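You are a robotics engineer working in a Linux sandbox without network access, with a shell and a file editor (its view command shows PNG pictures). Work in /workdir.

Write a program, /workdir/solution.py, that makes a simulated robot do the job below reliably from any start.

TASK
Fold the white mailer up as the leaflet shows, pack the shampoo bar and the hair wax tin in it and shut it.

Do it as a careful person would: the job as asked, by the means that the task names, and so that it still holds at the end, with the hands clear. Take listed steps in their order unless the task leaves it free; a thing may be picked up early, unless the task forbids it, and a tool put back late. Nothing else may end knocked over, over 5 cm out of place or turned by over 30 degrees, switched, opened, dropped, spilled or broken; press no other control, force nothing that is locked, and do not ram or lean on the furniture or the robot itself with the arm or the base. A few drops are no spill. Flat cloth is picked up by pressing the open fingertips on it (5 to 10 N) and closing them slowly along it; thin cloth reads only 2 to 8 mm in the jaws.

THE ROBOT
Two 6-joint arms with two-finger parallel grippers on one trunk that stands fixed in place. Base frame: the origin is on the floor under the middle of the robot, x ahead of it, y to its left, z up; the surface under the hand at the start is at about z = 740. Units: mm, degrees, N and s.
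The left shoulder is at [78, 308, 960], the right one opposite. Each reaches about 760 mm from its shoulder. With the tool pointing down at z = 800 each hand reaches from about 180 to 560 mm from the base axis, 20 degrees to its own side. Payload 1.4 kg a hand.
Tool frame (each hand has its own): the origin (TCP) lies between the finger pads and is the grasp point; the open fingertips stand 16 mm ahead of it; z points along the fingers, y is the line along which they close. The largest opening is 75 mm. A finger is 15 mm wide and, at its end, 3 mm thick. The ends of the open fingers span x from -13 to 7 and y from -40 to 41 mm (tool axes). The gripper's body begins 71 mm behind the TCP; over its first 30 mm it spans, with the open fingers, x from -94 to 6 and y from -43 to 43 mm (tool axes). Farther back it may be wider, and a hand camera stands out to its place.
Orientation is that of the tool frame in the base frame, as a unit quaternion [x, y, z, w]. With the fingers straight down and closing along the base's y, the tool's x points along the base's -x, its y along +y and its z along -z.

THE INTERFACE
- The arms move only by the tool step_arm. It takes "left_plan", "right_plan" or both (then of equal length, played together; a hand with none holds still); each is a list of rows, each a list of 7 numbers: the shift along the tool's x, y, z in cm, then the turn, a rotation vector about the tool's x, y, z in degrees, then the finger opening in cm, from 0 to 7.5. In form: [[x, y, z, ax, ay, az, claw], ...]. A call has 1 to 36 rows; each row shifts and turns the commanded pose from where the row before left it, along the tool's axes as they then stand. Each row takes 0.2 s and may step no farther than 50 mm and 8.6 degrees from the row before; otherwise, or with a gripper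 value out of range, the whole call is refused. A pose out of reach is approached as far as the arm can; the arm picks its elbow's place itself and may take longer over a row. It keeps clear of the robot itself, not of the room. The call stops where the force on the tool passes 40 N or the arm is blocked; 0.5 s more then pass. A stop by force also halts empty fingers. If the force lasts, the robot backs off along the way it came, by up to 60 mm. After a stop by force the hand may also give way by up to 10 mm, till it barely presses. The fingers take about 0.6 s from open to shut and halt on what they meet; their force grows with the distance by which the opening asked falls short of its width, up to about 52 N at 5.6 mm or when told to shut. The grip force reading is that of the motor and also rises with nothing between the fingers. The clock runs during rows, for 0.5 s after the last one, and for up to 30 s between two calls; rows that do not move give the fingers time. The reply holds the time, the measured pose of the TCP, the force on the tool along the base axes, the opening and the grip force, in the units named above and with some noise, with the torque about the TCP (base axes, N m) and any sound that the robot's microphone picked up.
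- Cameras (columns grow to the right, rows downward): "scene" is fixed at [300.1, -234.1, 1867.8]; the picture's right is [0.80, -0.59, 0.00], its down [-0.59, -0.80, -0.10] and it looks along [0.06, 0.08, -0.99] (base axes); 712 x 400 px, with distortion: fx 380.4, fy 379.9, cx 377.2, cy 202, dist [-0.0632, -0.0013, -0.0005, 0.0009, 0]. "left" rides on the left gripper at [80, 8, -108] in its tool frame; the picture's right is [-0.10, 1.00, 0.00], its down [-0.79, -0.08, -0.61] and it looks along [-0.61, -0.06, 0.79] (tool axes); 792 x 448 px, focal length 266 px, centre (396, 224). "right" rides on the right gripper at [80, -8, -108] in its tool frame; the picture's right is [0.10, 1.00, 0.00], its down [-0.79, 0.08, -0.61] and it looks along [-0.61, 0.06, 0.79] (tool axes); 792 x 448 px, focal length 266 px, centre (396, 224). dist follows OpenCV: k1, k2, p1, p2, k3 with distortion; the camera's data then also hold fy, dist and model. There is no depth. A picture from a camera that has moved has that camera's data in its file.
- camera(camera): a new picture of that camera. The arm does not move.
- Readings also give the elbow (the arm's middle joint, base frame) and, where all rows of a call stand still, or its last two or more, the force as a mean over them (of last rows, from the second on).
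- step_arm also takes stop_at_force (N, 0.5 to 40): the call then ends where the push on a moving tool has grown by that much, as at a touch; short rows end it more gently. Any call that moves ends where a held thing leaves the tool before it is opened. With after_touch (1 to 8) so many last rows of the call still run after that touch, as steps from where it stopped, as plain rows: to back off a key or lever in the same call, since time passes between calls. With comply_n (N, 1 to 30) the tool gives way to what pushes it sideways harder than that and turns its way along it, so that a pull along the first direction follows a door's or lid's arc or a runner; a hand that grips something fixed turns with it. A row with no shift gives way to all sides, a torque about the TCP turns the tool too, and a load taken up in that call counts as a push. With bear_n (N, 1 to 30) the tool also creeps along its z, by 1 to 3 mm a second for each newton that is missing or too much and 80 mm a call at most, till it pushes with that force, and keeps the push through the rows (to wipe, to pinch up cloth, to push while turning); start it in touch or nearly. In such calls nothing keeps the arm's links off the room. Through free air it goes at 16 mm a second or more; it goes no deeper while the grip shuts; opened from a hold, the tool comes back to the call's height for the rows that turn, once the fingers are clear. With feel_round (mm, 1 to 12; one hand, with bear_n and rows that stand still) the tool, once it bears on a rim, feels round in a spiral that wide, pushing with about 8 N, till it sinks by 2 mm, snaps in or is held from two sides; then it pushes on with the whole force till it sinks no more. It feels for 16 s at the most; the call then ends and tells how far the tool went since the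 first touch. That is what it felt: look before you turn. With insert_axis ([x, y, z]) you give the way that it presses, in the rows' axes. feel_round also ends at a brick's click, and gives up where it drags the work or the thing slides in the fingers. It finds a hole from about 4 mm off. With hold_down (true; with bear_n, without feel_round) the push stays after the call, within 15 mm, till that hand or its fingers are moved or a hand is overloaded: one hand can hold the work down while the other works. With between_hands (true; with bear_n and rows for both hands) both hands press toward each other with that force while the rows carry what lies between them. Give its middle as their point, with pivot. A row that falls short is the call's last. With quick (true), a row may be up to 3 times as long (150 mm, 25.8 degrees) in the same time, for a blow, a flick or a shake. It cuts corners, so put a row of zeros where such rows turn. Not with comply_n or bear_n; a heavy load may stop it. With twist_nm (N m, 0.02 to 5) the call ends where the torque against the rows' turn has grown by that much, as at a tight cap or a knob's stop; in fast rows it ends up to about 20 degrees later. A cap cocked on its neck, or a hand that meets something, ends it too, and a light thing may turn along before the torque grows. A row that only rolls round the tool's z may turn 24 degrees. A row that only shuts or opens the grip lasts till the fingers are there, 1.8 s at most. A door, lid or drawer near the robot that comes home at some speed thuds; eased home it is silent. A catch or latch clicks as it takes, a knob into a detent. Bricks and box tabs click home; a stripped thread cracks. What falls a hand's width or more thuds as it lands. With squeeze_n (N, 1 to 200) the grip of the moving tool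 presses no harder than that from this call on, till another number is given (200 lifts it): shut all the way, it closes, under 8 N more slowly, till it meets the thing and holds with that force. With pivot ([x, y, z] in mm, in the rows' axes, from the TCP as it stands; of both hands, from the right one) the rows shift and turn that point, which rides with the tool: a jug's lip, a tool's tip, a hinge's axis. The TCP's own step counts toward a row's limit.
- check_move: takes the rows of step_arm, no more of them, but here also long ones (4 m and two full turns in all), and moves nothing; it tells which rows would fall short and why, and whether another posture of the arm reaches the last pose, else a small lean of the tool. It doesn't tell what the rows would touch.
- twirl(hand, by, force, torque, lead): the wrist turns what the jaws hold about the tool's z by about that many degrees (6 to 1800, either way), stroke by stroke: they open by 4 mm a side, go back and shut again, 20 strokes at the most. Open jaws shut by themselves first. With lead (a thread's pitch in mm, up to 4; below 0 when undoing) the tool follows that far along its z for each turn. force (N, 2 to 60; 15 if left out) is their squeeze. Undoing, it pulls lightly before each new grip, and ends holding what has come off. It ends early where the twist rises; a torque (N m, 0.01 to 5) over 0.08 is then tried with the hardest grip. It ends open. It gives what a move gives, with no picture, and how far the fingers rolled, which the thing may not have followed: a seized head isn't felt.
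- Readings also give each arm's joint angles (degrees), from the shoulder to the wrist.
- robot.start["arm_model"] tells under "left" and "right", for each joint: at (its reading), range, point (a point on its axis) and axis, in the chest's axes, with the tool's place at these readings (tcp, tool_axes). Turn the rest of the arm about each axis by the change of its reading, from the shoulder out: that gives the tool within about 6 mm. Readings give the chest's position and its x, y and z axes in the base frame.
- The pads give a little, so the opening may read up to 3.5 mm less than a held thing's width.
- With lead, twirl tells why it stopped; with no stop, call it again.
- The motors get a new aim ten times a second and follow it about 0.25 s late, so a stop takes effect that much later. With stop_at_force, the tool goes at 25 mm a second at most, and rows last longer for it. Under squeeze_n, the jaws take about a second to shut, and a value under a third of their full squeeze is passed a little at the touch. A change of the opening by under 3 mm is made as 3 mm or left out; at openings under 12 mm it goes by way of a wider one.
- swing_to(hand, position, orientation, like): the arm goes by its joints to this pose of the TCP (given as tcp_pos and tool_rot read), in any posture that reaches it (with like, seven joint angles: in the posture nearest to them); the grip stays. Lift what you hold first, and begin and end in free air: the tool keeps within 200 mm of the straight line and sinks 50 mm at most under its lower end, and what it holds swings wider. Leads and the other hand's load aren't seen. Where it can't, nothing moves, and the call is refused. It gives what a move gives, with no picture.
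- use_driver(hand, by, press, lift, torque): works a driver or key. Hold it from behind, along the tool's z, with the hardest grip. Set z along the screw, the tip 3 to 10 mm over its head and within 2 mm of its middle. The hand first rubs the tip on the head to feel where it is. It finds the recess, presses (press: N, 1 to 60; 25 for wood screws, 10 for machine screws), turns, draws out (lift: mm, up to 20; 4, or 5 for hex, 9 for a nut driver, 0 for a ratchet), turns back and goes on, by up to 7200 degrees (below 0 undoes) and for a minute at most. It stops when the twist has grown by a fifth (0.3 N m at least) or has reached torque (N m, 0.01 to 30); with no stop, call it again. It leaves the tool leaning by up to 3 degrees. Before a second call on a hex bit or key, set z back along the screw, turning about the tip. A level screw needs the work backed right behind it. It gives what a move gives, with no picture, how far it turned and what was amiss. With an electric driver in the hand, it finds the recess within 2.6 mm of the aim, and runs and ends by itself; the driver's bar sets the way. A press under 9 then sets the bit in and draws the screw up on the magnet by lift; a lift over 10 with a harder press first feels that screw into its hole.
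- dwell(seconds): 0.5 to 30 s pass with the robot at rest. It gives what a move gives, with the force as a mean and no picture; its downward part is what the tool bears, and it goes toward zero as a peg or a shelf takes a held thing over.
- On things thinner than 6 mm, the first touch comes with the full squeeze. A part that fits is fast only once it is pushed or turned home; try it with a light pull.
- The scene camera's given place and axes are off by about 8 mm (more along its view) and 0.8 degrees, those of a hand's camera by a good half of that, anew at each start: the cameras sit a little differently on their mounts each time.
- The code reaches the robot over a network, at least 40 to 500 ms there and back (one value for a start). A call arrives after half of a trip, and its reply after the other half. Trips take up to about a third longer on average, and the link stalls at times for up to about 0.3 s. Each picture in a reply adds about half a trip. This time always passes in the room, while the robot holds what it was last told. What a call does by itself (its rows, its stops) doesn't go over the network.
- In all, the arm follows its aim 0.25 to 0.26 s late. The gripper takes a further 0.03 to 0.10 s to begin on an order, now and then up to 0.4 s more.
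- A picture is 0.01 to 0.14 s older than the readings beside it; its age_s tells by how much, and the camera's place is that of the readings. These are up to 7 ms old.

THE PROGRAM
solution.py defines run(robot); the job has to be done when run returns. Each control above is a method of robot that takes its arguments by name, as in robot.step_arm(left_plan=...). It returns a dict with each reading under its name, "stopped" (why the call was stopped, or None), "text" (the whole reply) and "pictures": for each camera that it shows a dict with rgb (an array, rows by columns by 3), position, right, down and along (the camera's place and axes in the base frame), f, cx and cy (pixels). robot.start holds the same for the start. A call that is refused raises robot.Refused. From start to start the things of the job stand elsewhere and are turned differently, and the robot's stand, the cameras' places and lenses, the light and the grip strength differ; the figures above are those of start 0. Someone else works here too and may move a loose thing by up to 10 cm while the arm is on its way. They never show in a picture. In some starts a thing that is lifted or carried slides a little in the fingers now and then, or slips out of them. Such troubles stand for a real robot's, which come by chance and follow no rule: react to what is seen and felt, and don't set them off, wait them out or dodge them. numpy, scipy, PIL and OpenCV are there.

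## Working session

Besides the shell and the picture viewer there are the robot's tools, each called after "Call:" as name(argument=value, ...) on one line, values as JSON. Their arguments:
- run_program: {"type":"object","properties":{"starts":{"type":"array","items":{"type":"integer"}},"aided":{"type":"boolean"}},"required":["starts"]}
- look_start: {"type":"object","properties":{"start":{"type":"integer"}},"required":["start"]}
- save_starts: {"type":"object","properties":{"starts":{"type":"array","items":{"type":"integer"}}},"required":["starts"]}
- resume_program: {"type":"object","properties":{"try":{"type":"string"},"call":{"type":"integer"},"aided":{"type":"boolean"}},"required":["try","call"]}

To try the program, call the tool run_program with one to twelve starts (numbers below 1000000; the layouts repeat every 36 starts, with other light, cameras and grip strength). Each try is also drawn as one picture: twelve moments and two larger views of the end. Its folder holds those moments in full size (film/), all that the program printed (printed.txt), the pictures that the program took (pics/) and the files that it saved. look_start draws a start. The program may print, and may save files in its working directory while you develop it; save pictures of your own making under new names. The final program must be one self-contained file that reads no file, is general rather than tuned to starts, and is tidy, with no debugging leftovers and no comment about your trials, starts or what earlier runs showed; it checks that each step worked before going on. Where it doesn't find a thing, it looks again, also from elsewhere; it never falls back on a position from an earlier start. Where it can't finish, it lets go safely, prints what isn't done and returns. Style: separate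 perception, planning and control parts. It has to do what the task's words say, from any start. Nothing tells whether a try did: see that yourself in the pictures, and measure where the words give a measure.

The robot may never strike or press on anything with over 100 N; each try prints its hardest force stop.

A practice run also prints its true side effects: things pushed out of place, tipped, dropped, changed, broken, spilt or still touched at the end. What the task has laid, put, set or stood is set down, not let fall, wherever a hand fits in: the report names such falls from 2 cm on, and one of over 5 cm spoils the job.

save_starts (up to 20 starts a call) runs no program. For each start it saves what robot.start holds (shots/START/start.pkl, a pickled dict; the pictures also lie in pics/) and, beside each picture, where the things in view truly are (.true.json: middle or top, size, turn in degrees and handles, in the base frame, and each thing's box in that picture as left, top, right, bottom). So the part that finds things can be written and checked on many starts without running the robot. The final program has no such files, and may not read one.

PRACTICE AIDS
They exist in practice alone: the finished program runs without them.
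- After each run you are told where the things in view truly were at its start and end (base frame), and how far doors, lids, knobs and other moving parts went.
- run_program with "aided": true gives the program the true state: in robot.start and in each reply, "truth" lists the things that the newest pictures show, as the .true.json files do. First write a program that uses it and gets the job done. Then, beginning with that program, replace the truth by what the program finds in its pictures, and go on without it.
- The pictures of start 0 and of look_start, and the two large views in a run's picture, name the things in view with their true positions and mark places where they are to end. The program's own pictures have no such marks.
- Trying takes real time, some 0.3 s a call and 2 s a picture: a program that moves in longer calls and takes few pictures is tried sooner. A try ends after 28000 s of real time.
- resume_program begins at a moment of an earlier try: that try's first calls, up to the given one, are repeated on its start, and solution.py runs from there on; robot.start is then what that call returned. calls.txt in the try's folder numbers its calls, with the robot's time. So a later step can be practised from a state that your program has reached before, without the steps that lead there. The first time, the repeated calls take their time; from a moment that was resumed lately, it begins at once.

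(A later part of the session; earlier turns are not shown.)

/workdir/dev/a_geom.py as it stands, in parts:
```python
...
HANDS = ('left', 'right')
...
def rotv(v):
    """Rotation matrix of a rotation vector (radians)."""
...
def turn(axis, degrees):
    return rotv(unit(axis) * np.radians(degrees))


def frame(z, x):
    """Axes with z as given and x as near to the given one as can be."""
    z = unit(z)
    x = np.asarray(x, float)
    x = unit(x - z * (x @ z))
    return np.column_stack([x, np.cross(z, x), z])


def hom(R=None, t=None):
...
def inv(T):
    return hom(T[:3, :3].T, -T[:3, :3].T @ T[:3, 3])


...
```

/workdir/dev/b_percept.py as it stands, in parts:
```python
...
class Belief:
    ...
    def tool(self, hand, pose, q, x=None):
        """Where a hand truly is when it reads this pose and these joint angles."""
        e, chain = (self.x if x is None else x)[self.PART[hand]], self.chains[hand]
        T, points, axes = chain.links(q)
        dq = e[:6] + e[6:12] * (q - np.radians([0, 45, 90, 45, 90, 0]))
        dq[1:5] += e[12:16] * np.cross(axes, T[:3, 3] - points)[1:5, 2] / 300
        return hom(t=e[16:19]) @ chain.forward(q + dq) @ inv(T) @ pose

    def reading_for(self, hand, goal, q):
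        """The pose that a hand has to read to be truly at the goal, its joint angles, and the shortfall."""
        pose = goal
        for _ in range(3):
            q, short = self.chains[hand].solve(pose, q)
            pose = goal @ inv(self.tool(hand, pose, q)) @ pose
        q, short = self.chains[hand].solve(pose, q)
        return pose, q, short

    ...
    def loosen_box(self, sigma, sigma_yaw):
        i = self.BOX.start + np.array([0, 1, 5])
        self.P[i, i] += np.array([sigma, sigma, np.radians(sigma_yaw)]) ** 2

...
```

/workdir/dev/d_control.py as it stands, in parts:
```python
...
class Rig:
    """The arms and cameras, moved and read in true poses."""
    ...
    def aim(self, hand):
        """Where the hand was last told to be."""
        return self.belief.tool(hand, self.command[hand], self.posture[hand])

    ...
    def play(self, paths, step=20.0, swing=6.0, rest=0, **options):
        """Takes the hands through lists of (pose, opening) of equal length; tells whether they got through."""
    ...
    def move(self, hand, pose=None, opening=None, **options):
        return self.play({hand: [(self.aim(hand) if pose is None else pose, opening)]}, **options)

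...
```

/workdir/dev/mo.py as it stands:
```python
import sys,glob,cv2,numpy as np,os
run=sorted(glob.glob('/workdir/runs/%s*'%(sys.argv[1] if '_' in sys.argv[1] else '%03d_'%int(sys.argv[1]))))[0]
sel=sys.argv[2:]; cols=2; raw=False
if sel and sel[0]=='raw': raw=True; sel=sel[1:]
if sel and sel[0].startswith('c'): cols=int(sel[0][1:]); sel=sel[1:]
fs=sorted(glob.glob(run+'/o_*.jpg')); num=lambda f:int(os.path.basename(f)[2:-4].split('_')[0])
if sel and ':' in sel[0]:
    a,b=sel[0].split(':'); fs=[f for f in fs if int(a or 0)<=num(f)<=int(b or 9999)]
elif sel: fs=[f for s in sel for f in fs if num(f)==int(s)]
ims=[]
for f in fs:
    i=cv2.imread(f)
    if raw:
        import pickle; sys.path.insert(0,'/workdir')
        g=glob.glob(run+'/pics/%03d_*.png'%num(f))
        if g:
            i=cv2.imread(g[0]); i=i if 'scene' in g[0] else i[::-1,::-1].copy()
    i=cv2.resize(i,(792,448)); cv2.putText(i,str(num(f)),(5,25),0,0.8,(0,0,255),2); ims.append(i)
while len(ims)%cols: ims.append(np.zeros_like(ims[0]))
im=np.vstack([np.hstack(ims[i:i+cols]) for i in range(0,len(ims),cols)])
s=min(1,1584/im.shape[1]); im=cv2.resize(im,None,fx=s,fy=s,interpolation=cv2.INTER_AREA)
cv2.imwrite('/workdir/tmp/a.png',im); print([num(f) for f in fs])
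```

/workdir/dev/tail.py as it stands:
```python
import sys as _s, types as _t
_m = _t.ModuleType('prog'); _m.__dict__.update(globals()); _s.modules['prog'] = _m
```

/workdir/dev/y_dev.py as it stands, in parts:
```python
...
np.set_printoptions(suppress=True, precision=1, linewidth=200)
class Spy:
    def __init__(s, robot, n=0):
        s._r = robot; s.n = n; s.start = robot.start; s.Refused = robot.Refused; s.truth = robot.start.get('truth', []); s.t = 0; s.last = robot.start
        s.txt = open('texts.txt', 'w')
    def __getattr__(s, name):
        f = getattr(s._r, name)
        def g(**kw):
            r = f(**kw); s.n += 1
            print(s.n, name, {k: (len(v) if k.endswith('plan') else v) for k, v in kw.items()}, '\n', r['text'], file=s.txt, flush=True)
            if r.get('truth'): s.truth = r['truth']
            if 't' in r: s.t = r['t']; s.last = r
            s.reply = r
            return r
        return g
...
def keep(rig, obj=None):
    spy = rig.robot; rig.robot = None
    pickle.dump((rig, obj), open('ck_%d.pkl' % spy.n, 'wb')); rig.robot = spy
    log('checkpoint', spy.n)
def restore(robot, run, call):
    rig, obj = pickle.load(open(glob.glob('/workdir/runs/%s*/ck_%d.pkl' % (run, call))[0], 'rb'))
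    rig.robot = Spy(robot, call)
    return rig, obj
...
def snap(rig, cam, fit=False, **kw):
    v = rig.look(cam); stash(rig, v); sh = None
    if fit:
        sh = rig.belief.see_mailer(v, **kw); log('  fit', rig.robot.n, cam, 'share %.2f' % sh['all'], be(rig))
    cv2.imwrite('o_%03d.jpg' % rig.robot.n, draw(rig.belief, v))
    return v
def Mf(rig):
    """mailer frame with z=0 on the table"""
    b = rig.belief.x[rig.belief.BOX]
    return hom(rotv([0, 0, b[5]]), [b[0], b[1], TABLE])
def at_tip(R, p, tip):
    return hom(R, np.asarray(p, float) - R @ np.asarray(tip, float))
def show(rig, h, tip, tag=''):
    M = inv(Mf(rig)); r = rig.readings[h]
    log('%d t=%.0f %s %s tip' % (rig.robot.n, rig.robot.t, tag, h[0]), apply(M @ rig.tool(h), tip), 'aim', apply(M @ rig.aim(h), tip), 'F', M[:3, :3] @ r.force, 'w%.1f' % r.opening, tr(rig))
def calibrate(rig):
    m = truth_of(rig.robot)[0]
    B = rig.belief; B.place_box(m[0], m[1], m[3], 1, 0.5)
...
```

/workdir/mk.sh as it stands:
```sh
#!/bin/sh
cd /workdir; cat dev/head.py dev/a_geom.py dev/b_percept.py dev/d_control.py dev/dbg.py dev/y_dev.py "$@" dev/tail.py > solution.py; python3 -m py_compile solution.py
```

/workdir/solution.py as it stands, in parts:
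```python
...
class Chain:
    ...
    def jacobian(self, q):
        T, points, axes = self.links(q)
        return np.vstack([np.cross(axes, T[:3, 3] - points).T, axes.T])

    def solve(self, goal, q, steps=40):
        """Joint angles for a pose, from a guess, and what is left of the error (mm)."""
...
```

Call:
resume_program(try="010_start23", call=24, aided=true)

```text
start 23: the program crashed; ended at 58 s after 23 calls; force stops 0; side effects: order box is still touched; picture: runs/011_start23/film.png
truly, at the start (base frame, mm): white mailer middle [356.0, 61.0, 741.0], turned -75.0 degrees; shampoo bar middle [451.0, 364.0, 750.0], turned 131.0 degrees; white mailer inside top [360.0, 62.0, 743.0], turned -75.0 degrees; hair wax tin middle [496.0, -317.0, 749.0], turned 152.0 degrees; white mailer left inner wall middle [311.0, 236.0, 741.0], turned to -0.0 degrees (shut 90.0, open 0.0); white mailer left wall top middle [319.0, 204.0, 741.0], turned to -0.0 degrees (shut 90.0, open 0.0); white mailer right inner wall middle [402.0, -114.0, 741.0], turned to -0.0 degrees (shut 90.0, open 0.0); white mailer left outer wall middle [328.0, 171.0, 741.0], turned to -0.0 degrees (shut 90.0, open 0.0)
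truly, at the end (base frame, mm): white mailer middle [363.0, 48.0, 741.0], turned -76.0 degrees; shampoo bar middle [451.0, 364.0, 750.0], turned 131.0 degrees; white mailer inside top [366.0, 49.0, 743.0], turned -76.0 degrees; hair wax tin middle [496.0, -317.0, 749.0], turned 152.0 degrees; white mailer front wall middle [283.0, 28.0, 742.0], turned to 0.0 degrees (shut 90.0, open 0.0); white mailer left outer wall middle [334.0, 159.0, 742.0], turned to 0.0 degrees (shut 90.0, open 0.0); white mailer right front ear middle [310.0, -71.0, 742.0], turned to 0.0 degrees (shut 90.0, open 0.0); white mailer left back ear middle [415.0, 168.0, 742.0], turned to 0.0 degrees (shut 90.0, open 0.0); white mailer left wall top middle [326.0, 192.0, 742.0], turned to -0.0 degrees (shut 90.0, open 0.0); white mailer back wall middle [442.0, 69.0, 741.0], turned to 0.0 degrees (shut 90.0, open 0.0); white mailer left front ear middle [259.0, 127.0, 742.0], turned to 0.0 degrees (shut 90.0, open 0.0); white mailer left inner wall middle [317.0, 223.0, 742.0], turned to -0.0 degrees (shut 90.0, open 0.0); white mailer right outer wall middle [391.0, -62.0, 742.0], turned to 0.0 degrees (shut 90.0, open 0.0); white mailer left lid wing middle [496.0, 180.0, 742.0], turned to 0.0 degrees (shut 90.0, open 0.0); white mailer right wall top middle [399.0, -95.0, 742.0], turned to 0.0 degrees (shut 90.0, open 0.0); white mailer lid middle [520.0, 89.0, 741.0], turned to -0.0 degrees (shut 90.0, open 0.0)
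truly, parts that move: white mailer left inner wall turns from 90 (shut) to 0 (open) degrees: -0 at the start, -0 to -0 on the way, -0 at the end; white mailer left wall top turns from 90 (shut) to 0 (open) degrees: -0 at the start, -0 to -0 on the way, -0 at the end; white mailer right inner wall turns from 90 (shut) to 0 (open) degrees: -0 at the start, -0 to -0 on the way, -0 at the end; white mailer left outer wall turns from 90 (shut) to 0 (open) degrees: -0 at the start, -0 to -0 on the way, 0 at the end; white mailer left back ear turns from 90 (shut) to 0 (open) degrees: 0 at the start, 0 to 0 on the way, 0 at the end; white mailer left front ear turns from 90 (shut) to 0 (open) degrees: -0 at the start, -0 to -0 on the way, 0 at the end; white mailer left lid wing turns from 90 (shut) to 0 (open) degrees: 0 at the start, 0 to 0 on the way, 0 at the end; white mailer right wall top turns from 90 (shut) to 0 (open) degrees: -0 at the start, -0 to -0 on the way, 0 at the end
Traceback (most recent call last):
  File "solution.py", line 775, in run
    rig.move('right', M @ at_tip(RR, [50, y, z], tp), step=3); show(rig, 'right', tp, 'push')
    ~~~~~~~~^^^^^^^^^^^^^^^^^^^^^^^^^^^^^^^^^^^^^^^^^^^^^^^^^
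  File "solution.py", line 632, in move
    return self.play({hand: [(self.aim(hand) if pose is None else pose, opening)]}, **options)
           ~~~~~~~~~^^^^^^^^^^^^^^^^^^^^^^^^^^^^^^^^^^^^^^^^^^^^^^^^^^^^^^^^^^^^^^^^^^^^^^^^^^
  File "solution.py", line 619, in play
    reply = self.robot.step_arm(**{h + '_plan': [[float(v) for v in r[0]] for r in part[h]] for h in part},
  File "solution.py", line 690, in g
    r = f(**kw); s.n += 1
Refused: -7463.6000601371925 is not a number from -150 to 150
```

```bash
cd /workdir && ls runs | tail -1; cat runs/011*/log.txt; python3 dev/mo.py 11 c2
```

```text
011_start23
27 t=36 press l tip [-54.2  13.9   5.5] aim [-55.  15.   6.] F [0.4 0.7 3.2] w0.0 T[356.0, 61.0, 741.0, -75.0, 0] 
28 t=37 press l tip [-54.6  13.5   3.2] aim [-55.  15.   3.] F [-0.8 -2.2  3.8] w0.0 T[356.0, 61.0, 741.0, -75.0, 0] 
29 t=38 press l tip [-53.9  13.3   3. ] aim [-55.  15.   0.] F [-1.6 -2.1  4.7] w0.0 T[356.0, 61.0, 741.0, -75.0, 0] 
30 t=39 press l tip [-52.4  13.5   2.8] aim [-55.  15.  -3.] F [-1.9 -1.8  7.4] w0.0 T[357.0, 59.0, 741.0, -75.0, 0] 
31 t=40 press l tip [-49.3  14.4   2.5] aim [-55.  15.  -8.] F [-4.2 -2.4  8.9] w0.0 T[358.0, 57.0, 741.0, -75.0, 0] 
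32 t=41 press l tip [-41.3  16.5   1.8] aim [-55.  15. -22.] F [-5.1 -2.6 15.1] w0.0 T[362.0, 49.0, 741.0, -76.0, 0] 
  fit 34 right share 0.69 B[356.4 61.0 741.4 yaw -75.3 tilt 0.0] 
36 t=49 down r tip [  49.1 -122.9    3.9] aim [  49.6 -122.2    6. ] F [ 4.1 -3.8  3.5] w49.6 T[362.0, 49.0, 741.0, -76.0, 0] 
37 t=50 down r tip [  48.2 -123.4    2.8] aim [  49.6 -122.2    3. ] F [ 1.3 -2.   2.3] w49.6 T[362.0, 48.0, 741.0, -76.0, 0] 
38 t=50 down r tip [  48.3 -123.2    2.7] aim [  49.6 -122.2    0. ] F [ 1.3 -1.6  5.5] w49.6 T[362.0, 48.0, 741.0, -76.0, 0] 
39 t=51 down r tip [  48.8 -122.9    2.6] aim [  49.6 -122.2   -3. ] F [ 1.1 -1.6  5.4] w49.6 T[362.0, 48.0, 741.0, -76.0, 0] 
40 t=52 down r tip [  48.9 -122.7    2.5] aim [  49.6 -122.2   -6. ] F [ 1.9 -2.6  7.9] w49.6 T[363.0, 48.0, 741.0, -76.0, 0] 
  fit 41 right share 0.50 B[356.4 61.0 741.4 yaw -75.3 tilt 0.0] 
  fit 42 left share 0.60 B[356.4 61.1 741.4 yaw -75.4 tilt 0.0] 
43 t=54 push r tip [  49.  -122.5    2.5] aim [  49.8 -116.2   -5. ] F [ 1.7 -4.6  7.8] w49.6 T[363.0, 48.0, 741.0, -76.0, 0] 
44 t=55 push r tip [  49.  -121.9    2.4] aim [  49.9 -110.2   -5. ] F [ 0.8 -5.5  9. ] w49.9 T[363.0, 48.0, 741.0, -76.0, 0] 
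45 t=56 push r tip [  49.2 -121.6    2.1] aim [  50.9 -104.8   -5.7] F [ 1.7 -7.6  9.8] w49.9 T[363.0, 48.0, 741.0, -76.0, 0] 
46 t=57 push r tip [  49.5 -121.1    1.7] aim [  75.5 -110.2  -20. ] F [-0.5 -8.2 11.6] w49.9 T[363.0, 48.0, 741.0, -76.0, 0] 
[34, 41, 42]
```

View /workdir/tmp/a.png

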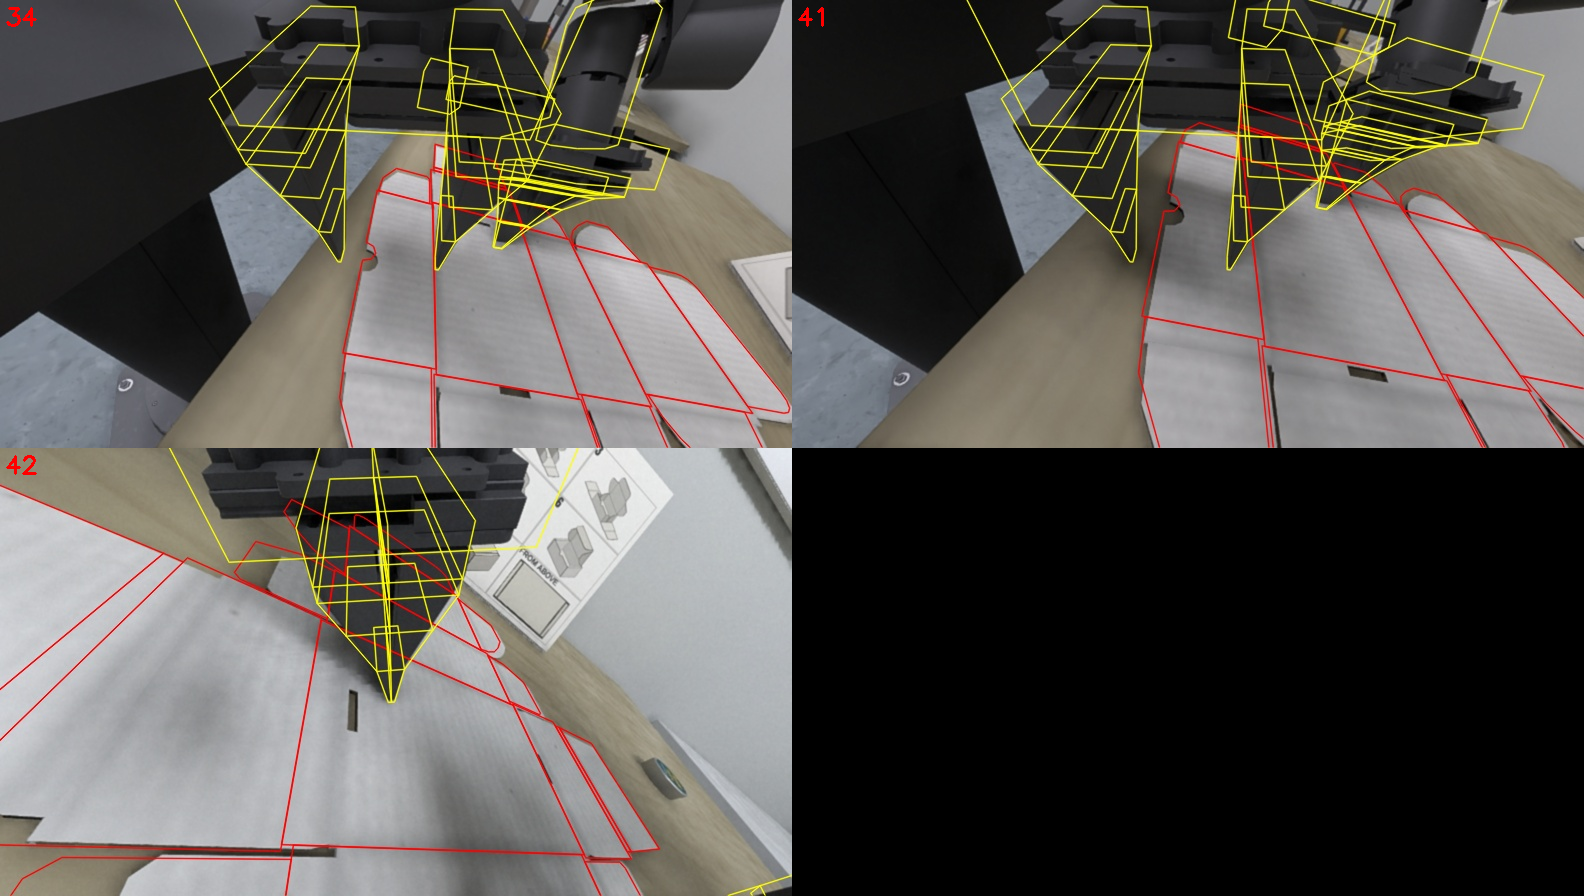

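```bash
cd /workdir && python3 - <<'EOF'
import re
s=open('dev/b_percept.py').read()
s=s.replace("pose = goal @ inv(self.tool(hand, pose, q)) @ pose","pose = inv(self.tool(hand, np.eye(4), q)) @ goal")
open('dev/b_percept.py','w').write(s)
EOF
cat > dev/e6.py <<'EOF'
def run(robot):
    rig = Rig(Spy(robot)); rng = np.random.default_rng(0); D = []
    home = lambda s: hom(frame([0, 0, -1], [-1, 0, 0]), [330, s * 250, 900])
    rig.play({h: [(home(s), 75)] for h, s in zip(HANDS, (1, -1))}, step=40, swing=8)
    def rec(tag):
        r = rig.robot.reply
        D.append({h: dict(tag=tag, qc=rig.posture[h].copy(), cmd=rig.command[h].copy(), q=rig.readings[h].q, pose=rig.readings[h].pose, F=r[h + '_force'], T=r[h + '_wrist_torque']) for h in HANDS})
    rec('start')
    for k in range(8):
        base = {h: hom(rotv(rng.normal(size=3) * 0.2) @ home(s)[:3, :3] @ turn([0, 1, 0], -15), home(s)[:3, 3] + rng.uniform(-50, 50, 3)) for h, s in zip(HANDS, (1, -1))}
        rig.play({h: [(base[h], None)] for h in HANDS}, step=20); rec('big')
        rig.play({h: [(base[h], None)] for h in HANDS}, rest=3); rec('rest')
        for j in range(7):
            sc = [1, 2, 4, 8, 8, 3, 15][j]
            rig.play({h: [(rig.aim(h) @ hom(rotv(rng.normal(size=3) * sc / 300), rng.normal(size=3) * sc), None)] for h in HANDS}, step=4); rec('small')
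    pickle.dump((D, rig.chains), open('d.pkl', 'wb'))
EOF
./mk.sh dev/e6.py
```

```text
(no output)
```

Call:
run_program(starts=[23,8])

```text
start 23: the program ran to its end; ended at 101 s after 73 calls; force stops 0; side effects: none; picture: runs/012_start23/film.png
truly, at the start (base frame, mm): white mailer middle [356.0, 61.0, 741.0], turned -75.0 degrees; shampoo bar middle [451.0, 364.0, 750.0], turned 131.0 degrees; white mailer inside top [360.0, 62.0, 743.0], turned -75.0 degrees; hair wax tin middle [496.0, -317.0, 749.0], turned 152.0 degrees; white mailer left inner wall middle [311.0, 236.0, 741.0], turned to -0.0 degrees (shut 90.0, open 0.0); white mailer left wall top middle [319.0, 204.0, 741.0], turned to -0.0 degrees (shut 90.0, open 0.0); white mailer right inner wall middle [402.0, -114.0, 741.0], turned to -0.0 degrees (shut 90.0, open 0.0); white mailer left outer wall middle [328.0, 171.0, 741.0], turned to -0.0 degrees (shut 90.0, open 0.0)
truly, at the end (base frame, mm): white mailer middle [356.0, 61.0, 741.0], turned -75.0 degrees; shampoo bar middle [451.0, 364.0, 750.0], turned 131.0 degrees; white mailer inside top [360.0, 62.0, 743.0], turned -75.0 degrees; hair wax tin middle [496.0, -317.0, 749.0], turned 152.0 degrees; white mailer left inner wall middle [311.0, 236.0, 741.0], turned to -0.0 degrees (shut 90.0, open 0.0); white mailer left wall top middle [319.0, 204.0, 741.0], turned to -0.0 degrees (shut 90.0, open 0.0); white mailer left back ear middle [408.0, 181.0, 741.0], turned to 0.0 degrees (shut 90.0, open 0.0); white mailer left outer wall middle [328.0, 171.0, 741.0], turned to -0.0 degrees (shut 90.0, open 0.0); white mailer right inner wall middle [402.0, -114.0, 741.0], turned to -0.0 degrees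 (shut 90.0, open 0.0); white mailer right wall top middle [393.0, -82.0, 741.0], turned to -0.0 degrees (shut 90.0, open 0.0); white mailer right front ear middle [304.0, -58.0, 741.0], turned to -0.0 degrees (shut 90.0, open 0.0); white mailer left lid wing middle [490.0, 193.0, 741.0], turned to 0.0 degrees (shut 90.0, open 0.0); white mailer right outer wall middle [385.0, -49.0, 741.0], turned to -0.0 degrees (shut 90.0, open 0.0); white mailer left front ear middle [253.0, 140.0, 741.0], turned to -0.0 degrees (shut 90.0, open 0.0); white mailer back wall middle [436.0, 82.0, 741.0], turned to -0.0 degrees (shut 90.0, open 0.0); white mailer lid middle [513.0, 102.0, 741.0], turned to -0.0 degrees (shut 90.0, open 0.0)
truly, parts that move: white mailer left inner wall turns from 90 (shut) to 0 (open) degrees: -0 at the start, -0 to -0 on the way, -0 at the end; white mailer left wall top turns from 90 (shut) to 0 (open) degrees: -0 at the start, -0 to -0 on the way, -0 at the end; white mailer right inner wall turns from 90 (shut) to 0 (open) degrees: -0 at the start, -0 to -0 on the way, -0 at the end; white mailer left outer wall turns from 90 (shut) to 0 (open) degrees: -0 at the start, -0 to -0 on the way, -0 at the end; white mailer left back ear turns from 90 (shut) to 0 (open) degrees: 0 at the start, 0 to 0 on the way, 0 at the end; white mailer left front ear turns from 90 (shut) to 0 (open) degrees: -0 at the start, -0 to -0 on the way, -0 at the end; white mailer left lid wing turns from 90 (shut) to 0 (open) degrees: 0 at the start, 0 to 0 on the way, 0 at the end; white mailer right wall top turns from 90 (shut) to 0 (open) degrees: -0 at the start, -0 to -0 on the way, -0 at the end

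start 8: the program ran to its end; ended at 100 s after 73 calls; force stops 0; side effects: none; picture: runs/012_start8/film.png
truly, at the start (base frame, mm): white mailer middle [409.0, 152.0, 741.0], turned 38.0 degrees; shampoo bar middle [612.0, 349.0, 750.0], turned 52.0 degrees; white mailer inside top [407.0, 155.0, 743.0], turned 38.0 degrees; hair wax tin middle [521.0, -376.0, 749.0], turned -35.0 degrees; white mailer tuck flap middle [263.0, 341.0, 741.0], turned to -0.0 degrees (shut 90.0, open 0.0); white mailer right lid wing middle [384.0, 338.0, 741.0], turned to 0.0 degrees (shut 90.0, open 0.0); white mailer lid middle [310.0, 280.0, 741.0], turned to -0.0 degrees (shut 90.0, open 0.0); white mailer right back ear middle [441.0, 278.0, 741.0], turned to 0.0 degrees (shut 90.0, open 0.0); white mailer left lid wing middle [235.0, 222.0, 741.0], turned to 0.0 degrees (shut 90.0, open 0.0); white mailer back wall middle [359.0, 217.0, 741.0], turned to -0.0 degrees (shut 90.0, open 0.0)
truly, at the end (base frame, mm): white mailer middle [409.0, 152.0, 741.0], turned 38.0 degrees; shampoo bar middle [612.0, 349.0, 750.0], turned 52.0 degrees; white mailer inside top [407.0, 155.0, 743.0], turned 38.0 degrees; hair wax tin middle [521.0, -376.0, 749.0], turned -35.0 degrees; white mailer back wall middle [359.0, 217.0, 741.0], turned to -0.0 degrees (shut 90.0, open 0.0); white mailer lid middle [310.0, 280.0, 741.0], turned to -0.0 degrees (shut 90.0, open 0.0); white mailer right lid wing middle [384.0, 338.0, 741.0], turned to 0.0 degrees (shut 90.0, open 0.0); white mailer right back ear middle [441.0, 278.0, 741.0], turned to 0.0 degrees (shut 90.0, open 0.0); white mailer tuck flap middle [263.0, 341.0, 741.0], turned to -0.0 degrees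 (shut 90.0, open 0.0); white mailer left lid wing middle [235.0, 222.0, 741.0], turned to 0.0 degrees (shut 90.0, open 0.0); white mailer right outer wall middle [499.0, 221.0, 741.0], turned to -0.0 degrees (shut 90.0, open 0.0); white mailer left back ear middle [279.0, 153.0, 741.0], turned to 0.0 degrees (shut 90.0, open 0.0); white mailer right wall top middle [526.0, 242.0, 741.0], turned to -0.0 degrees (shut 90.0, open 0.0); white mailer right inner wall middle [552.0, 262.0, 741.0], turned to -0.0 degrees (shut 90.0, open 0.0); white mailer left outer wall middle [319.0, 82.0, 741.0], turned to -0.0 degrees (shut 90.0, open 0.0); white mailer front wall middle [459.0, 87.0, 741.0], turned to 0.0 degrees (shut 90.0, open 0.0)
truly, parts that move: white mailer tuck flap turns from 90 (shut) to 0 (open) degrees: -0 at the start, -0 to -0 on the way, -0 at the end; white mailer right lid wing turns from 90 (shut) to 0 (open) degrees: 0 at the start, 0 to 0 on the way, 0 at the end; white mailer lid turns from 90 (shut) to 0 (open) degrees: -0 at the start, -0 to -0 on the way, -0 at the end; white mailer right back ear turns from 90 (shut) to 0 (open) degrees: 0 at the start, 0 to 0 on the way, 0 at the end; white mailer left lid wing turns from 90 (shut) to 0 (open) degrees: 0 at the start, 0 to 0 on the way, 0 at the end; white mailer back wall turns from 90 (shut) to 0 (open) degrees: -0 at the start, -0 to -0 on the way, -0 at the end; white mailer left back ear turns from 90 (shut) to 0 (open) degrees: 0 at the start, 0 to 0 on the way, 0 at the end; white mailer left outer wall turns from 90 (shut) to 0 (open) degrees: -0 at the start, -0 to -0 on the way, -0 at the end
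```

```bash
cd /workdir && cat > tmp/an.py <<'EOF'
import sys,glob; sys.path.insert(0,'/workdir')
from solution import *
np.set_printoptions(precision=2)
for f in sorted(glob.glob('runs/012*/d.pkl')):
  D,ch=pickle.load(open(f,'rb'))
  for h in HANDS:
    c=ch[h]; E=[];Tq=[];Mv=[];prev=None
    for d in D:
        d=d[h]; q,_=c.solve(d['pose'],d['q'],100); qc,_=c.solve(d['cmd'],d['qc'],100)
        J=c.jacobian(q); tau=J[:3].T@np.array(d['F'])/1000+J[3:].T@np.array(d['T'])
        E.append(qc-q);Tq.append(-tau); Mv.append(q-prev if prev is not None else q*0); prev=q
    E=np.array(E);Tq=np.array(Tq);Mv=np.array(Mv)
    print(f,h)
    for j in range(6):
        A=np.c_[E[:,j],np.ones(len(E))]; k=np.linalg.lstsq(A,Tq[:,j],rcond=None)[0]
        e=np.degrees(E[:,j]); m=np.degrees(Mv[:,j])
        print(' j',j,'K %.1f off %.2f res %.2f'%(k[0],k[1],np.std(A@k-Tq[:,j])),'lag+ %.2f±%.2f lag- %.2f±%.2f'%(e[m>0.3].mean(),e[m>0.3].std(),e[m<-0.3].mean(),e[m<-0.3].std()),'still range %.2f %.2f n=%d'%(e[abs(m)<0.05].min(),e[abs(m)<0.05].max(),(abs(m)<0.05).sum()))
EOF
python3 tmp/an.py
```

```text
runs/012_start23/d.pkl left
 j 0 K 21.2 off -0.01 res 0.20 lag+ 0.17±0.24 lag- -0.23±0.18 still range -0.38 0.32 n=11
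 j 1 K -19.5 off -0.07 res 0.37 lag+ 0.45±0.25 lag- -0.17±0.26 still range -0.50 0.88 n=14
 j 2 K 81.1 off 0.05 res 0.93 lag+ 0.22±0.28 lag- -0.45±0.27 still range -1.14 0.13 n=11
 j 3 K -25.1 off -0.11 res 0.64 lag+ 0.20±0.23 lag- -0.25±0.25 still range -0.31 0.43 n=8
 j 4 K -8.1 off -0.00 res 0.13 lag+ 0.17±0.19 lag- -0.35±0.15 still range -0.46 0.45 n=12
 j 5 K 8.2 off 0.01 res 0.07 lag+ 0.18±0.25 lag- -0.28±0.20 still range -0.34 0.88 n=9
runs/012_start23/d.pkl right
 j 0 K 9.2 off -0.01 res 0.25 lag+ -0.08±0.19 lag- -0.28±0.17 still range -0.43 0.32 n=14
 j 1 K -17.3 off -0.03 res 0.43 lag+ 0.58±0.25 lag- 0.03±0.31 still range -0.25 0.83 n=13
 j 2 K 77.1 off 0.36 res 1.05 lag+ -0.04±0.25 lag- -0.76±0.29 still range -1.14 0.45 n=14
 j 3 K -33.0 off -0.03 res 0.73 lag+ 0.51±0.22 lag- -0.12±0.29 still range -0.79 0.56 n=11
 j 4 K -4.3 off 0.01 res 0.12 lag+ 0.07±0.16 lag- -0.32±0.16 still range -0.27 0.25 n=8
 j 5 K 5.0 off -0.00 res 0.07 lag+ 0.23±0.23 lag- -0.27±0.16 still range -0.30 0.55 n=13
runs/012_start8/d.pkl left
 j 0 K 23.1 off 0.03 res 0.28 lag+ 0.11±0.21 lag- -0.23±0.19 still range -0.91 0.31 n=11
 j 1 K -11.4 off -0.09 res 0.36 lag+ 0.45±0.23 lag- -0.15±0.32 still range -0.73 0.92 n=10
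 j 2 K 60.0 off 0.04 res 0.98 lag+ 0.08±0.25 lag- -0.60±0.28 still range -1.09 0.32 n=8
 j 3 K -17.8 off -0.14 res 0.65 lag+ 0.31±0.26 lag- -0.22±0.27 still range -0.19 0.55 n=11
 j 4 K -9.6 off -0.02 res 0.17 lag+ 0.09±0.14 lag- -0.24±0.19 still range -0.43 0.32 n=17
 j 5 K 6.3 off 0.01 res 0.07 lag+ 0.17±0.17 lag- -0.22±0.23 still range -0.53 0.52 n=10
runs/012_start8/d.pkl right
 j 0 K 22.2 off -0.03 res 0.24 lag+ 0.03±0.19 lag- -0.22±0.15 still range -0.54 0.48 n=17
 j 1 K -5.0 off -0.08 res 0.41 lag+ 0.39±0.18 lag- -0.11±0.33 still range -0.71 0.87 n=16
 j 2 K 62.3 off 0.32 res 0.94 lag+ -0.04±0.27 lag- -0.73±0.26 still range -1.42 0.77 n=11
 j 3 K -31.6 off 0.05 res 0.62 lag+ 0.49±0.23 lag- -0.10±0.30 still range -0.99 1.04 n=12
 j 4 K -5.9 off 0.02 res 0.12 lag+ 0.16±0.20 lag- -0.25±0.15 still range -0.28 0.32 n=14
 j 5 K 6.5 off -0.01 res 0.07 lag+ 0.25±0.16 lag- -0.15±0.26 still range -0.16 0.66 n=18
```

```bash
cd /workdir && cat > tmp/an2.py <<'EOF'
import sys,glob; sys.path.insert(0,'/workdir')
from solution import *
np.set_printoptions(precision=2)
for f in sorted(glob.glob('runs/012*/d.pkl')):
  D,ch=pickle.load(open(f,'rb'))
  for h in HANDS:
    c=ch[h]; A=[];b=[];A2=[];b2=[];rows=[]
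    for d in D:
        d=d[h]; q,_=c.solve(d['pose'],d['q'],100); qc,_=c.solve(d['cmd'],d['qc'],100)
        J=c.jacobian(q); J[:3]/=1000; Ji=np.linalg.inv(J.T)
        A.append(-Ji[:3]*(qc-q)); b.append(d['F']); A2.append(-Ji[3:]*(qc-q)); b2.append(d['T'])
        rows.append((d['tag'],np.degrees(qc),np.degrees(qc-q),d['pose'][:3,3]-d['cmd'][:3,3],np.array(d['F']),np.degrees(q-d['q'])))
    for AA,bb in((A,b),(A2,b2)):
        AA=np.vstack(AA);bb=np.concatenate(bb); k=np.linalg.lstsq(AA,bb,rcond=None)[0]; print(h,k,np.std(bb),np.std(AA@k-bb))
for r in rows[:28]: print(*r)
EOF
python3 tmp/an2.py
```

```text
left [-6.95 25.66 29.53  0.67 35.86 18.81] 1.8852607805918982 1.6102570218151213
left [-3.89 -1.51  1.2   3.03  5.05  2.96] 0.0463368862188362 0.039469313981664256
right [ 5.2  29.41 14.54 13.41 40.2   9.35] 2.08360512394878 1.8199107971525126
right [-8.14  2.45 -3.11  5.69  7.25  3.85] 0.0534529839434865 0.04396587074070985
left [12.35 28.66 19.5   2.54 21.07  6.54] 1.9085084368738237 1.7005773875360422
left [-1.65  2.99 -2.87  5.59  2.5   2.72] 0.04586611956190698 0.04100637968203036
right [29.91 29.5  14.91 11.02  9.93  1.13] 1.866926569580291 1.62817695639478
right [-2.74  1.84 -2.61  4.63  3.88  3.98] 0.04920955226150146 0.04395587310239019
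start [  9.04  12.66 108.91  58.42  90.     9.04] [-0.16  0.07  0.77 -0.74 -0.13 -0.04] [1.1 0.6 3.5] [ 0.5 -0.2  1. ] [ 0.   -0.01 -0.06 -0.03  0.03  0.08]
big [  5.92  20.65 111.48  41.2   77.31  16.64] [-0.07  0.21  0.7  -1.   -0.27  0.23] [ 0.59 -0.49  3.63] [-0.1  0.9  0.6] [-0.01  0.05 -0.12  0.1  -0.02  0.01]
rest [  5.92  20.65 111.48  41.2   77.31  16.64] [-0.07  0.23  0.67 -0.99 -0.27  0.23] [ 0.49 -0.49  3.63] [-0.9  1.2  0.9] [-0.01  0.03 -0.1   0.09 -0.02  0.01]
small [  5.91  20.62 111.69  41.25  77.33  16.56] [-0.1   0.25  0.3  -0.52 -0.23  0.14] [ 0.11 -0.17  2.29] [1.2 0.9 0.2] [ 0.01 -0.03 -0.02  0.07 -0.04 -0.08]
small [  5.89  20.4  112.22  40.75  76.98  16.52] [-0.09  0.    0.61 -0.83 -0.22  0.11] [ 0.34 -0.14  2.23] [1.1 1.1 0.5] [-0.01 -0.   -0.1   0.17  0.    0.01]
small [  7.4   22.32 110.94  40.66  77.95  18.07] [ 0.27  0.2  -0.39 -0.21  0.24  0.27] [-2.62 -1.34 -0.08] [-3.2 -0.9  0.7] [ 0.03  0.02  0.03 -0.03  0.01 -0.  ]
small [  4.97  20.77 112.94  40.77  75.64  16.24] [-0.37 -0.3   0.1  -0.02 -0.49 -0.39] [-0.38  0.92 -1.55] [ 4.7  0.5 -0.4] [ 0.04  0.07 -0.15  0.09  0.04  0.03]
small [  5.21  26.65 105.4   45.08  77.41  16.83] [ 0.13  0.41 -0.71  0.47  0.4   0.54] [-1.66 -0.18 -0.19] [-2.6 -0.2 -0.8] [-0.02 -0.06  0.01  0.    0.01 -0.11]
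small [  4.74  27.63 103.36  47.38  77.09  16.2 ] [-0.22  0.37 -0.5   0.22 -0.03 -0.04] [-1.71  1.1   0.2 ] [-6.4  0.9 -0.9] [ 0.06  0.06 -0.04  0.06  0.12  0.04]
small [ 4.76 35.33 95.87 51.43 75.12 13.96] [ 0.05  0.43 -0.54  0.39 -0.16 -0.17] [-0.6  -0.65  0.33] [-8.   0.2  0.5] [ 0.01 -0.01 -0.09  0.04 -0.12  0.02]
big [  1.31  -4.68 123.63  33.83  88.75  -8.83] [-0.26 -0.76  0.24  0.1   0.1  -0.11] [ 1.1   1.85 -2.5 ] [-2.4  1.3  0. ] [-0.02 -0.01 -0.   -0.07 -0.05  0.08]
rest [  1.31  -4.68 123.63  33.83  88.75  -8.83] [-0.18 -0.71  0.28  0.03  0.15 -0.02] [ 1.1   1.45 -2.1 ] [2.5 0.4 0.8] [-0.01  0.04 -0.04  0.09 -0.09 -0.1 ]
small [  1.49  -4.77 124.1   33.29  88.94  -8.4 ] [-0.11 -0.46 -0.04  0.07  0.05  0.25] [-0.26  0.51 -2.49] [ 3.6  0.7 -0.3] [-0.1  -0.01 -0.06  0.03 -0.   -0.05]
small [  0.85  -4.14 123.34  33.61  88.13  -9.19] [-0.15  0.18 -0.78  0.31 -0.08 -0.22] [-2.74  0.7  -2.96] [-1.4  1.   0.4] [-0.1  -0.02  0.01  0.   -0.09 -0.06]
small [  0.11  -3.2  122.62  34.64  86.17  -9.65] [-0.06  0.14 -0.55  0.65 -0.3   0.1 ] [-0.11 -0.63 -1.46] [-2.9  0.6 -1.1] [-0.04  0.06 -0.13  0.09 -0.13 -0.15]
small [  0.02  -4.1  120.5   37.88  85.72 -11.04] [ 0.04 -0.08 -0.56  0.22 -0.32 -0.26] [-2.04 -0.93 -3.23] [-1.   0.5 -0.2] [-0.01  0.08 -0.04  0.06  0.04  0.02]
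small [ -0.97  -5.74 119.54  40.34  84.43  -9.14] [-0.27 -0.02 -0.57  0.41 -0.2   0.23] [-1.1   0.71 -2.78] [-1.  1. -2.] [ 0.   -0.01 -0.09  0.03  0.03  0.03]
small [ -1.95  -6.27 120.22  40.13  84.33 -10.86] [-0.35  0.09  0.03  0.07 -0.28 -0.48] [0.37 1.44 0.64] [5.2 0.  2.4] [ 0.01  0.04 -0.11  0.07  0.11  0.02]
small [ -8.15  -1.75 110.29  50.47  81.45 -16.12] [-0.12  0.24 -0.22  0.16 -0.19 -0.16] [-0.42  0.26  0.16] [-3.3  1.6 -2.6] [ 0.06  0.01  0.02  0.01 -0.06  0.04]
big [ 14.12   6.48 104.62  62.91  98.53  20.53] [ 0.44  0.49 -0.69  0.45  0.17  0.62] [-0.97 -2.42 -0.64] [-1.1 -1.2 -0.6] [-0.02  0.09 -0.1   0.07  0.06  0.1 ]
rest [ 14.12   6.48 104.62  62.91  98.53  20.53] [ 0.48  0.52 -0.71  0.48  0.29  0.66] [-0.97 -2.32 -0.64] [-1.9 -2.5 -0.4] [-0.06 -0.04 -0.07  0.03 -0.05  0.06]
small [ 14.05   6.78 104.45  63.2   98.39  20.37] [ 0.4   0.53 -0.67  0.37  0.18  0.46] [-1.25 -2.13 -0.42] [-4.7 -1.4 -2. ] [-0.04 -0.05  0.03  0.02  0.02  0.01]
small [ 14.43   6.56 104.76  63.32  98.11  20.58] [ 0.31  0.29 -0.35  0.48 -0.04  0.31] [ 0.72 -1.74 -0.23] [ 0.7 -0.1  0.5] [-0.08 -0.03  0.02  0.04 -0.05 -0.03]
small [ 12.     5.07 104.93  63.15  97.23  16.63] [-0.23 -0.25 -0.5   0.28 -0.14 -0.48] [-1.32  0.83 -3.29] [-0.3  0.6 -1.1] [ 0.03  0.02  0.03 -0.03 -0.03  0.01]
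small [10.93 10.44 98.69 67.5  95.49 15.47] [-0.43  0.41 -0.4   0.11 -0.55 -0.53] [-1.36  0.68  0.28] [-2.8 -0.1 -1.8] [ 0.06  0.03 -0.01 -0.01  0.04  0.09]
small [ 8.43 13.57 94.46 71.59 93.31 12.13] [-0.04  0.95 -1.26  0.81 -0.12 -0.09] [-2.22 -0.39 -0.72] [-1.9 -0.2 -1.3] [-0.03  0.01 -0.08  0.07  0.02  0.03]
small [ 8.56 15.17 92.55 72.83 94.74 11.87] [ 0.04  0.56 -0.67  0.31  0.15  0.01] [-1.74 -0.02 -0.02] [-4.3 -0.9 -1.1] [-0.08  0.02 -0.08  0.02 -0.01 -0.04]
small [ 7.04 12.66 91.83 74.36 94.29  1.81] [-0.21  0.01 -0.73  0.25 -0.13 -0.13] [-2.14  0.5  -2.83] [-0.8  2.1 -0.6] [ 0.05 -0.05  0.06  0.01  0.02  0.04]
```

```bash
cd /workdir && python3 - <<'EOF'
s=open('dev/y_dev.py').read()
s=s.replace("""    M = inv(Mf(rig)); r = rig.readings[h]
""","""    M = inv(Mf(rig)); r = rig.readings[h]
    DATA.append(dict(h=h, tag=tag, qc=rig.posture[h].copy(), cmd=rig.command[h].copy(), q=r.q, pose=r.pose, F=r.force, T=rig.robot.last[h + '_wrist_torque'], tip=tip))
    pickle.dump((DATA, rig.chains), open('d.pkl', 'wb'))
""").replace("class Spy:","DATA = []\nclass Spy:")
open('dev/y_dev.py','w').write(s)
EOF
cat > dev/e5.py <<'EOF'
def run(robot):
    rig, _ = restore(robot, '010', 24)
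    M = Mf(rig); S = np.sin; C = np.cos; rad = np.radians
    RL = frame([S(rad(30)), 0.1, -C(rad(30))], [0, -1, 0]); tl = [3, 0, 16]
    rig.move('left', M @ at_tip(RL, [-55, 15, 80], tl), 0)
    rig.move('left', M @ at_tip(RL, [-55, 15, 10], tl), step=10)
    for x, z in ((-55, 3), (-58, -3), (-62, -8), (-68, -18)):
        rig.move('left', M @ at_tip(RL, [x, 13, z], tl), step=5); show(rig, 'left', tl, 'press')
    t = rad(15)
    RR = frame([-0.1, S(t), -C(t)], [1, 0, 0]); w = 50
    tp = [4, -w / 2 * np.sign(RR[1, 1]), 16]
    rig.move('right', M @ at_tip(RR, [50, -122, 60], tp), w)
    rig.belief.loosen_box(5, 2)
    snap(rig, 'right', True, reaches=(20, 15, 10, 6, 4, 3)); M = Mf(rig)
    rig.move('right', M @ at_tip(RR, [50, -119, 10], tp), step=10)
    for z in (6, 3, 1, -1):
        rig.move('right', M @ at_tip(RR, [50, -119, z], tp), step=5); show(rig, 'right', tp, 'down')
    snap(rig, 'right', True); snap(rig, 'left', True)
    keep(rig)
    for y, z in [(-114, 0), (-110, 0), (-106, 0), (-102, 0), (-98, 0), (-98, 3), (-98, 6), (-98, 9), (-98, 12), (-97, 16), (-95, 22)]:
        rig.move('right', M @ at_tip(RR, [50, y, z], tp), step=3); show(rig, 'right', tp, 'push')
        if (y, z) in ((-98, 0), (-98, 9), (-95, 22)): snap(rig, 'right')
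    keep(rig)
EOF
./mk.sh dev/e5.py
```

```text
(no output)
```

Call:
resume_program(try="010_start23", call=24, aided=true)

```text
start 23: the program ran to its end; ended at 61 s after 29 calls; force stops 0; side effects: order box is still touched; picture: runs/013_start23/film.png
truly, at the start (base frame, mm): white mailer middle [356.0, 61.0, 741.0], turned -75.0 degrees; shampoo bar middle [451.0, 364.0, 750.0], turned 131.0 degrees; white mailer inside top [360.0, 62.0, 743.0], turned -75.0 degrees; hair wax tin middle [496.0, -317.0, 749.0], turned 152.0 degrees; white mailer left inner wall middle [311.0, 236.0, 741.0], turned to -0.0 degrees (shut 90.0, open 0.0); white mailer left wall top middle [319.0, 204.0, 741.0], turned to -0.0 degrees (shut 90.0, open 0.0); white mailer right inner wall middle [402.0, -114.0, 741.0], turned to -0.0 degrees (shut 90.0, open 0.0); white mailer left outer wall middle [328.0, 171.0, 741.0], turned to -0.0 degrees (shut 90.0, open 0.0)
truly, at the end (base frame, mm): white mailer middle [358.0, 60.0, 741.0], turned -75.0 degrees; shampoo bar middle [451.0, 364.0, 750.0], turned 131.0 degrees; white mailer inside top [362.0, 61.0, 743.0], turned -75.0 degrees; hair wax tin middle [496.0, -317.0, 749.0], turned 152.0 degrees; white mailer left outer wall middle [328.0, 170.0, 742.0], turned to 0.0 degrees (shut 90.0, open 0.0); white mailer front wall middle [280.0, 38.0, 742.0], turned to 0.4 degrees (shut 90.0, open 0.0); white mailer right front ear middle [308.0, -60.0, 742.0], turned to 0.0 degrees (shut 90.0, open 0.0); white mailer left back ear middle [409.0, 180.0, 742.0], turned to 0.0 degrees (shut 90.0, open 0.0); white mailer left wall top middle [319.0, 202.0, 742.0], turned to -0.0 degrees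 (shut 90.0, open 0.0); white mailer back wall middle [438.0, 82.0, 741.0], turned to 0.0 degrees (shut 90.0, open 0.0); white mailer left front ear middle [253.0, 137.0, 742.0], turned to 0.0 degrees (shut 90.0, open 0.0); white mailer right outer wall middle [389.0, -50.0, 741.0], turned to -0.0 degrees (shut 90.0, open 0.0); white mailer left inner wall middle [310.0, 234.0, 742.0], turned to -0.0 degrees (shut 90.0, open 0.0); white mailer right wall top middle [398.0, -83.0, 741.0], turned to 0.0 degrees (shut 90.0, open 0.0); white mailer left lid wing middle [490.0, 194.0, 742.0], turned to 0.0 degrees (shut 90.0, open 0.0); white mailer lid middle [515.0, 103.0, 741.0], turned to 0.0 degrees (shut 90.0, open 0.0)
truly, parts that move: white mailer left inner wall turns from 90 (shut) to 0 (open) degrees: -0 at the start, -0 to -0 on the way, -0 at the end; white mailer left wall top turns from 90 (shut) to 0 (open) degrees: -0 at the start, -0 to -0 on the way, -0 at the end; white mailer right inner wall turns from 90 (shut) to 0 (open) degrees: -0 at the start, -0 to -0 on the way, -0 at the end; white mailer left outer wall turns from 90 (shut) to 0 (open) degrees: -0 at the start, -0 to -0 on the way, 0 at the end; white mailer left back ear turns from 90 (shut) to 0 (open) degrees: 0 at the start, 0 to 0 on the way, 0 at the end; white mailer left front ear turns from 90 (shut) to 0 (open) degrees: -0 at the start, -0 to -0 on the way, 0 at the end; white mailer left lid wing turns from 90 (shut) to 0 (open) degrees: 0 at the start, 0 to 0 on the way, 0 at the end; white mailer right wall top turns from 90 (shut) to 0 (open) degrees: -0 at the start, -0 to -0 on the way, 0 at the end
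```

```bash
cd /workdir && cat runs/013*/log.txt; python3 dev/mo.py 13 c2
```

```text
27 t=36 press l tip [-54.5  11.1   3.3] aim [-55.  13.   3.] F [-0.8  0.   1.9] w0.0 T[356.0, 61.0, 741.0, -75.0, 0] 
28 t=37 press l tip [-53.7  11.6   3. ] aim [-58.  13.  -3.] F [ 0.4 -0.5  5.1] w0.0 T[357.0, 60.0, 741.0, -75.0, 0] 
29 t=38 press l tip [-53.8  11.5   2.6] aim [-62.  13.  -8.] F [-2.4 -0.2  7.8] w0.0 T[357.0, 60.0, 741.0, -75.0, 0] 
30 t=40 press l tip [-54.4  12.1   1.7] aim [-68.  13. -18.] F [-3.  -1.6 11.7] w0.0 T[357.0, 60.0, 741.0, -75.0, 0] 
  fit 32 right share 0.94 B[356.1 61.3 741.4 yaw -75.3 tilt 0.1] 
34 t=47 down r tip [  48.6 -120.2    5.7] aim [  50. -119.    6.] F [-1.5 -0.   0.5] w49.6 T[357.0, 60.0, 741.0, -75.0, 0] 
35 t=48 down r tip [  47.9 -119.4    3.3] aim [  50. -119.    3.] F [-1.2  0.2  1.4] w49.6 T[357.0, 60.0, 741.0, -75.0, 0] 
36 t=49 down r tip [  48.5 -119.9    2. ] aim [  50. -119.    1.] F [ 0.7 -1.   3.7] w49.6 T[357.0, 60.0, 741.0, -75.0, 0] 
37 t=50 down r tip [  48.5 -119.9    2.1] aim [  50. -119.   -1.] F [ 1.8 -1.9  2.6] w49.6 T[357.0, 60.0, 741.0, -75.0, 0] 
  fit 38 right share 0.93 B[356.5 60.6 741.5 yaw -75.3 tilt 0.1] 
  fit 39 left share 0.96 B[356.9 59.3 741.4 yaw -75.6 tilt 0.1] 
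checkpoint 39
40 t=51 push r tip [  47.7 -119.2    1.9] aim [  48.6 -114.    -0. ] F [ 1.8 -3.   2.1] w49.6 T[357.0, 60.0, 741.0, -75.0, 0] 
41 t=52 push r tip [  48.5 -115.     1.8] aim [  48.5 -110.    -0. ] F [ 0.9 -2.9  2. ] w49.6 T[357.0, 60.0, 741.0, -75.0, 0] 
42 t=53 push r tip [  48.4 -114.7    1.6] aim [  48.5 -106.    -0. ] F [ 0.5 -4.4  3.1] w49.9 T[357.0, 60.0, 741.0, -75.0, 0] 
43 t=54 push r tip [  48.6 -114.3    1.7] aim [  48.5 -102.    -0. ] F [ 2.  -5.6  4. ] w49.9 T[357.0, 60.0, 741.0, -75.0, 0] 
44 t=55 push r tip [  48.5 -114.1    1.6] aim [ 48.5 -98.   -0. ] F [ 1.2 -6.5  3.8] w49.9 T[357.0, 60.0, 741.0, -75.0, 0] 
46 t=56 push r tip [  49.8 -109.1    2.1] aim [ 48.5 -98.    3. ] F [ 0.3 -2.5  1.9] w49.6 T[358.0, 60.0, 741.0, -75.0, 0] 
47 t=57 push r tip [  49.8 -108.9    2.6] aim [ 48.5 -98.    6. ] F [ 0.9 -3.1  0.4] w49.6 T[358.0, 60.0, 741.0, -75.0, 0] 
48 t=58 push r tip [  50.2 -108.5    3.1] aim [ 48.5 -98.    9. ] F [-0.4 -0.7 -1.6] w49.6 T[358.0, 60.0, 741.0, -75.0, 0] 
50 t=59 push r tip [  50.8 -107.1    5.7] aim [ 48.5 -98.   12. ] F [-1.  -0.5 -1.8] w49.6 T[358.0, 60.0, 741.0, -75.0, 0] 
51 t=60 push r tip [  47.3 -101.6   10.8] aim [ 48.5 -97.   16. ] F [-2.9  0.9 -3.5] w49.6 T[358.0, 60.0, 741.0, -75.0, 0] 
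52 t=61 push r tip [ 46.7 -99.   16.3] aim [ 48.4 -95.   22. ] F [-0.8 -0.5 -1.6] w49.6 T[358.0, 60.0, 741.0, -75.0, 0] 
checkpoint 53
[32, 38, 39, 45, 49, 53]
```

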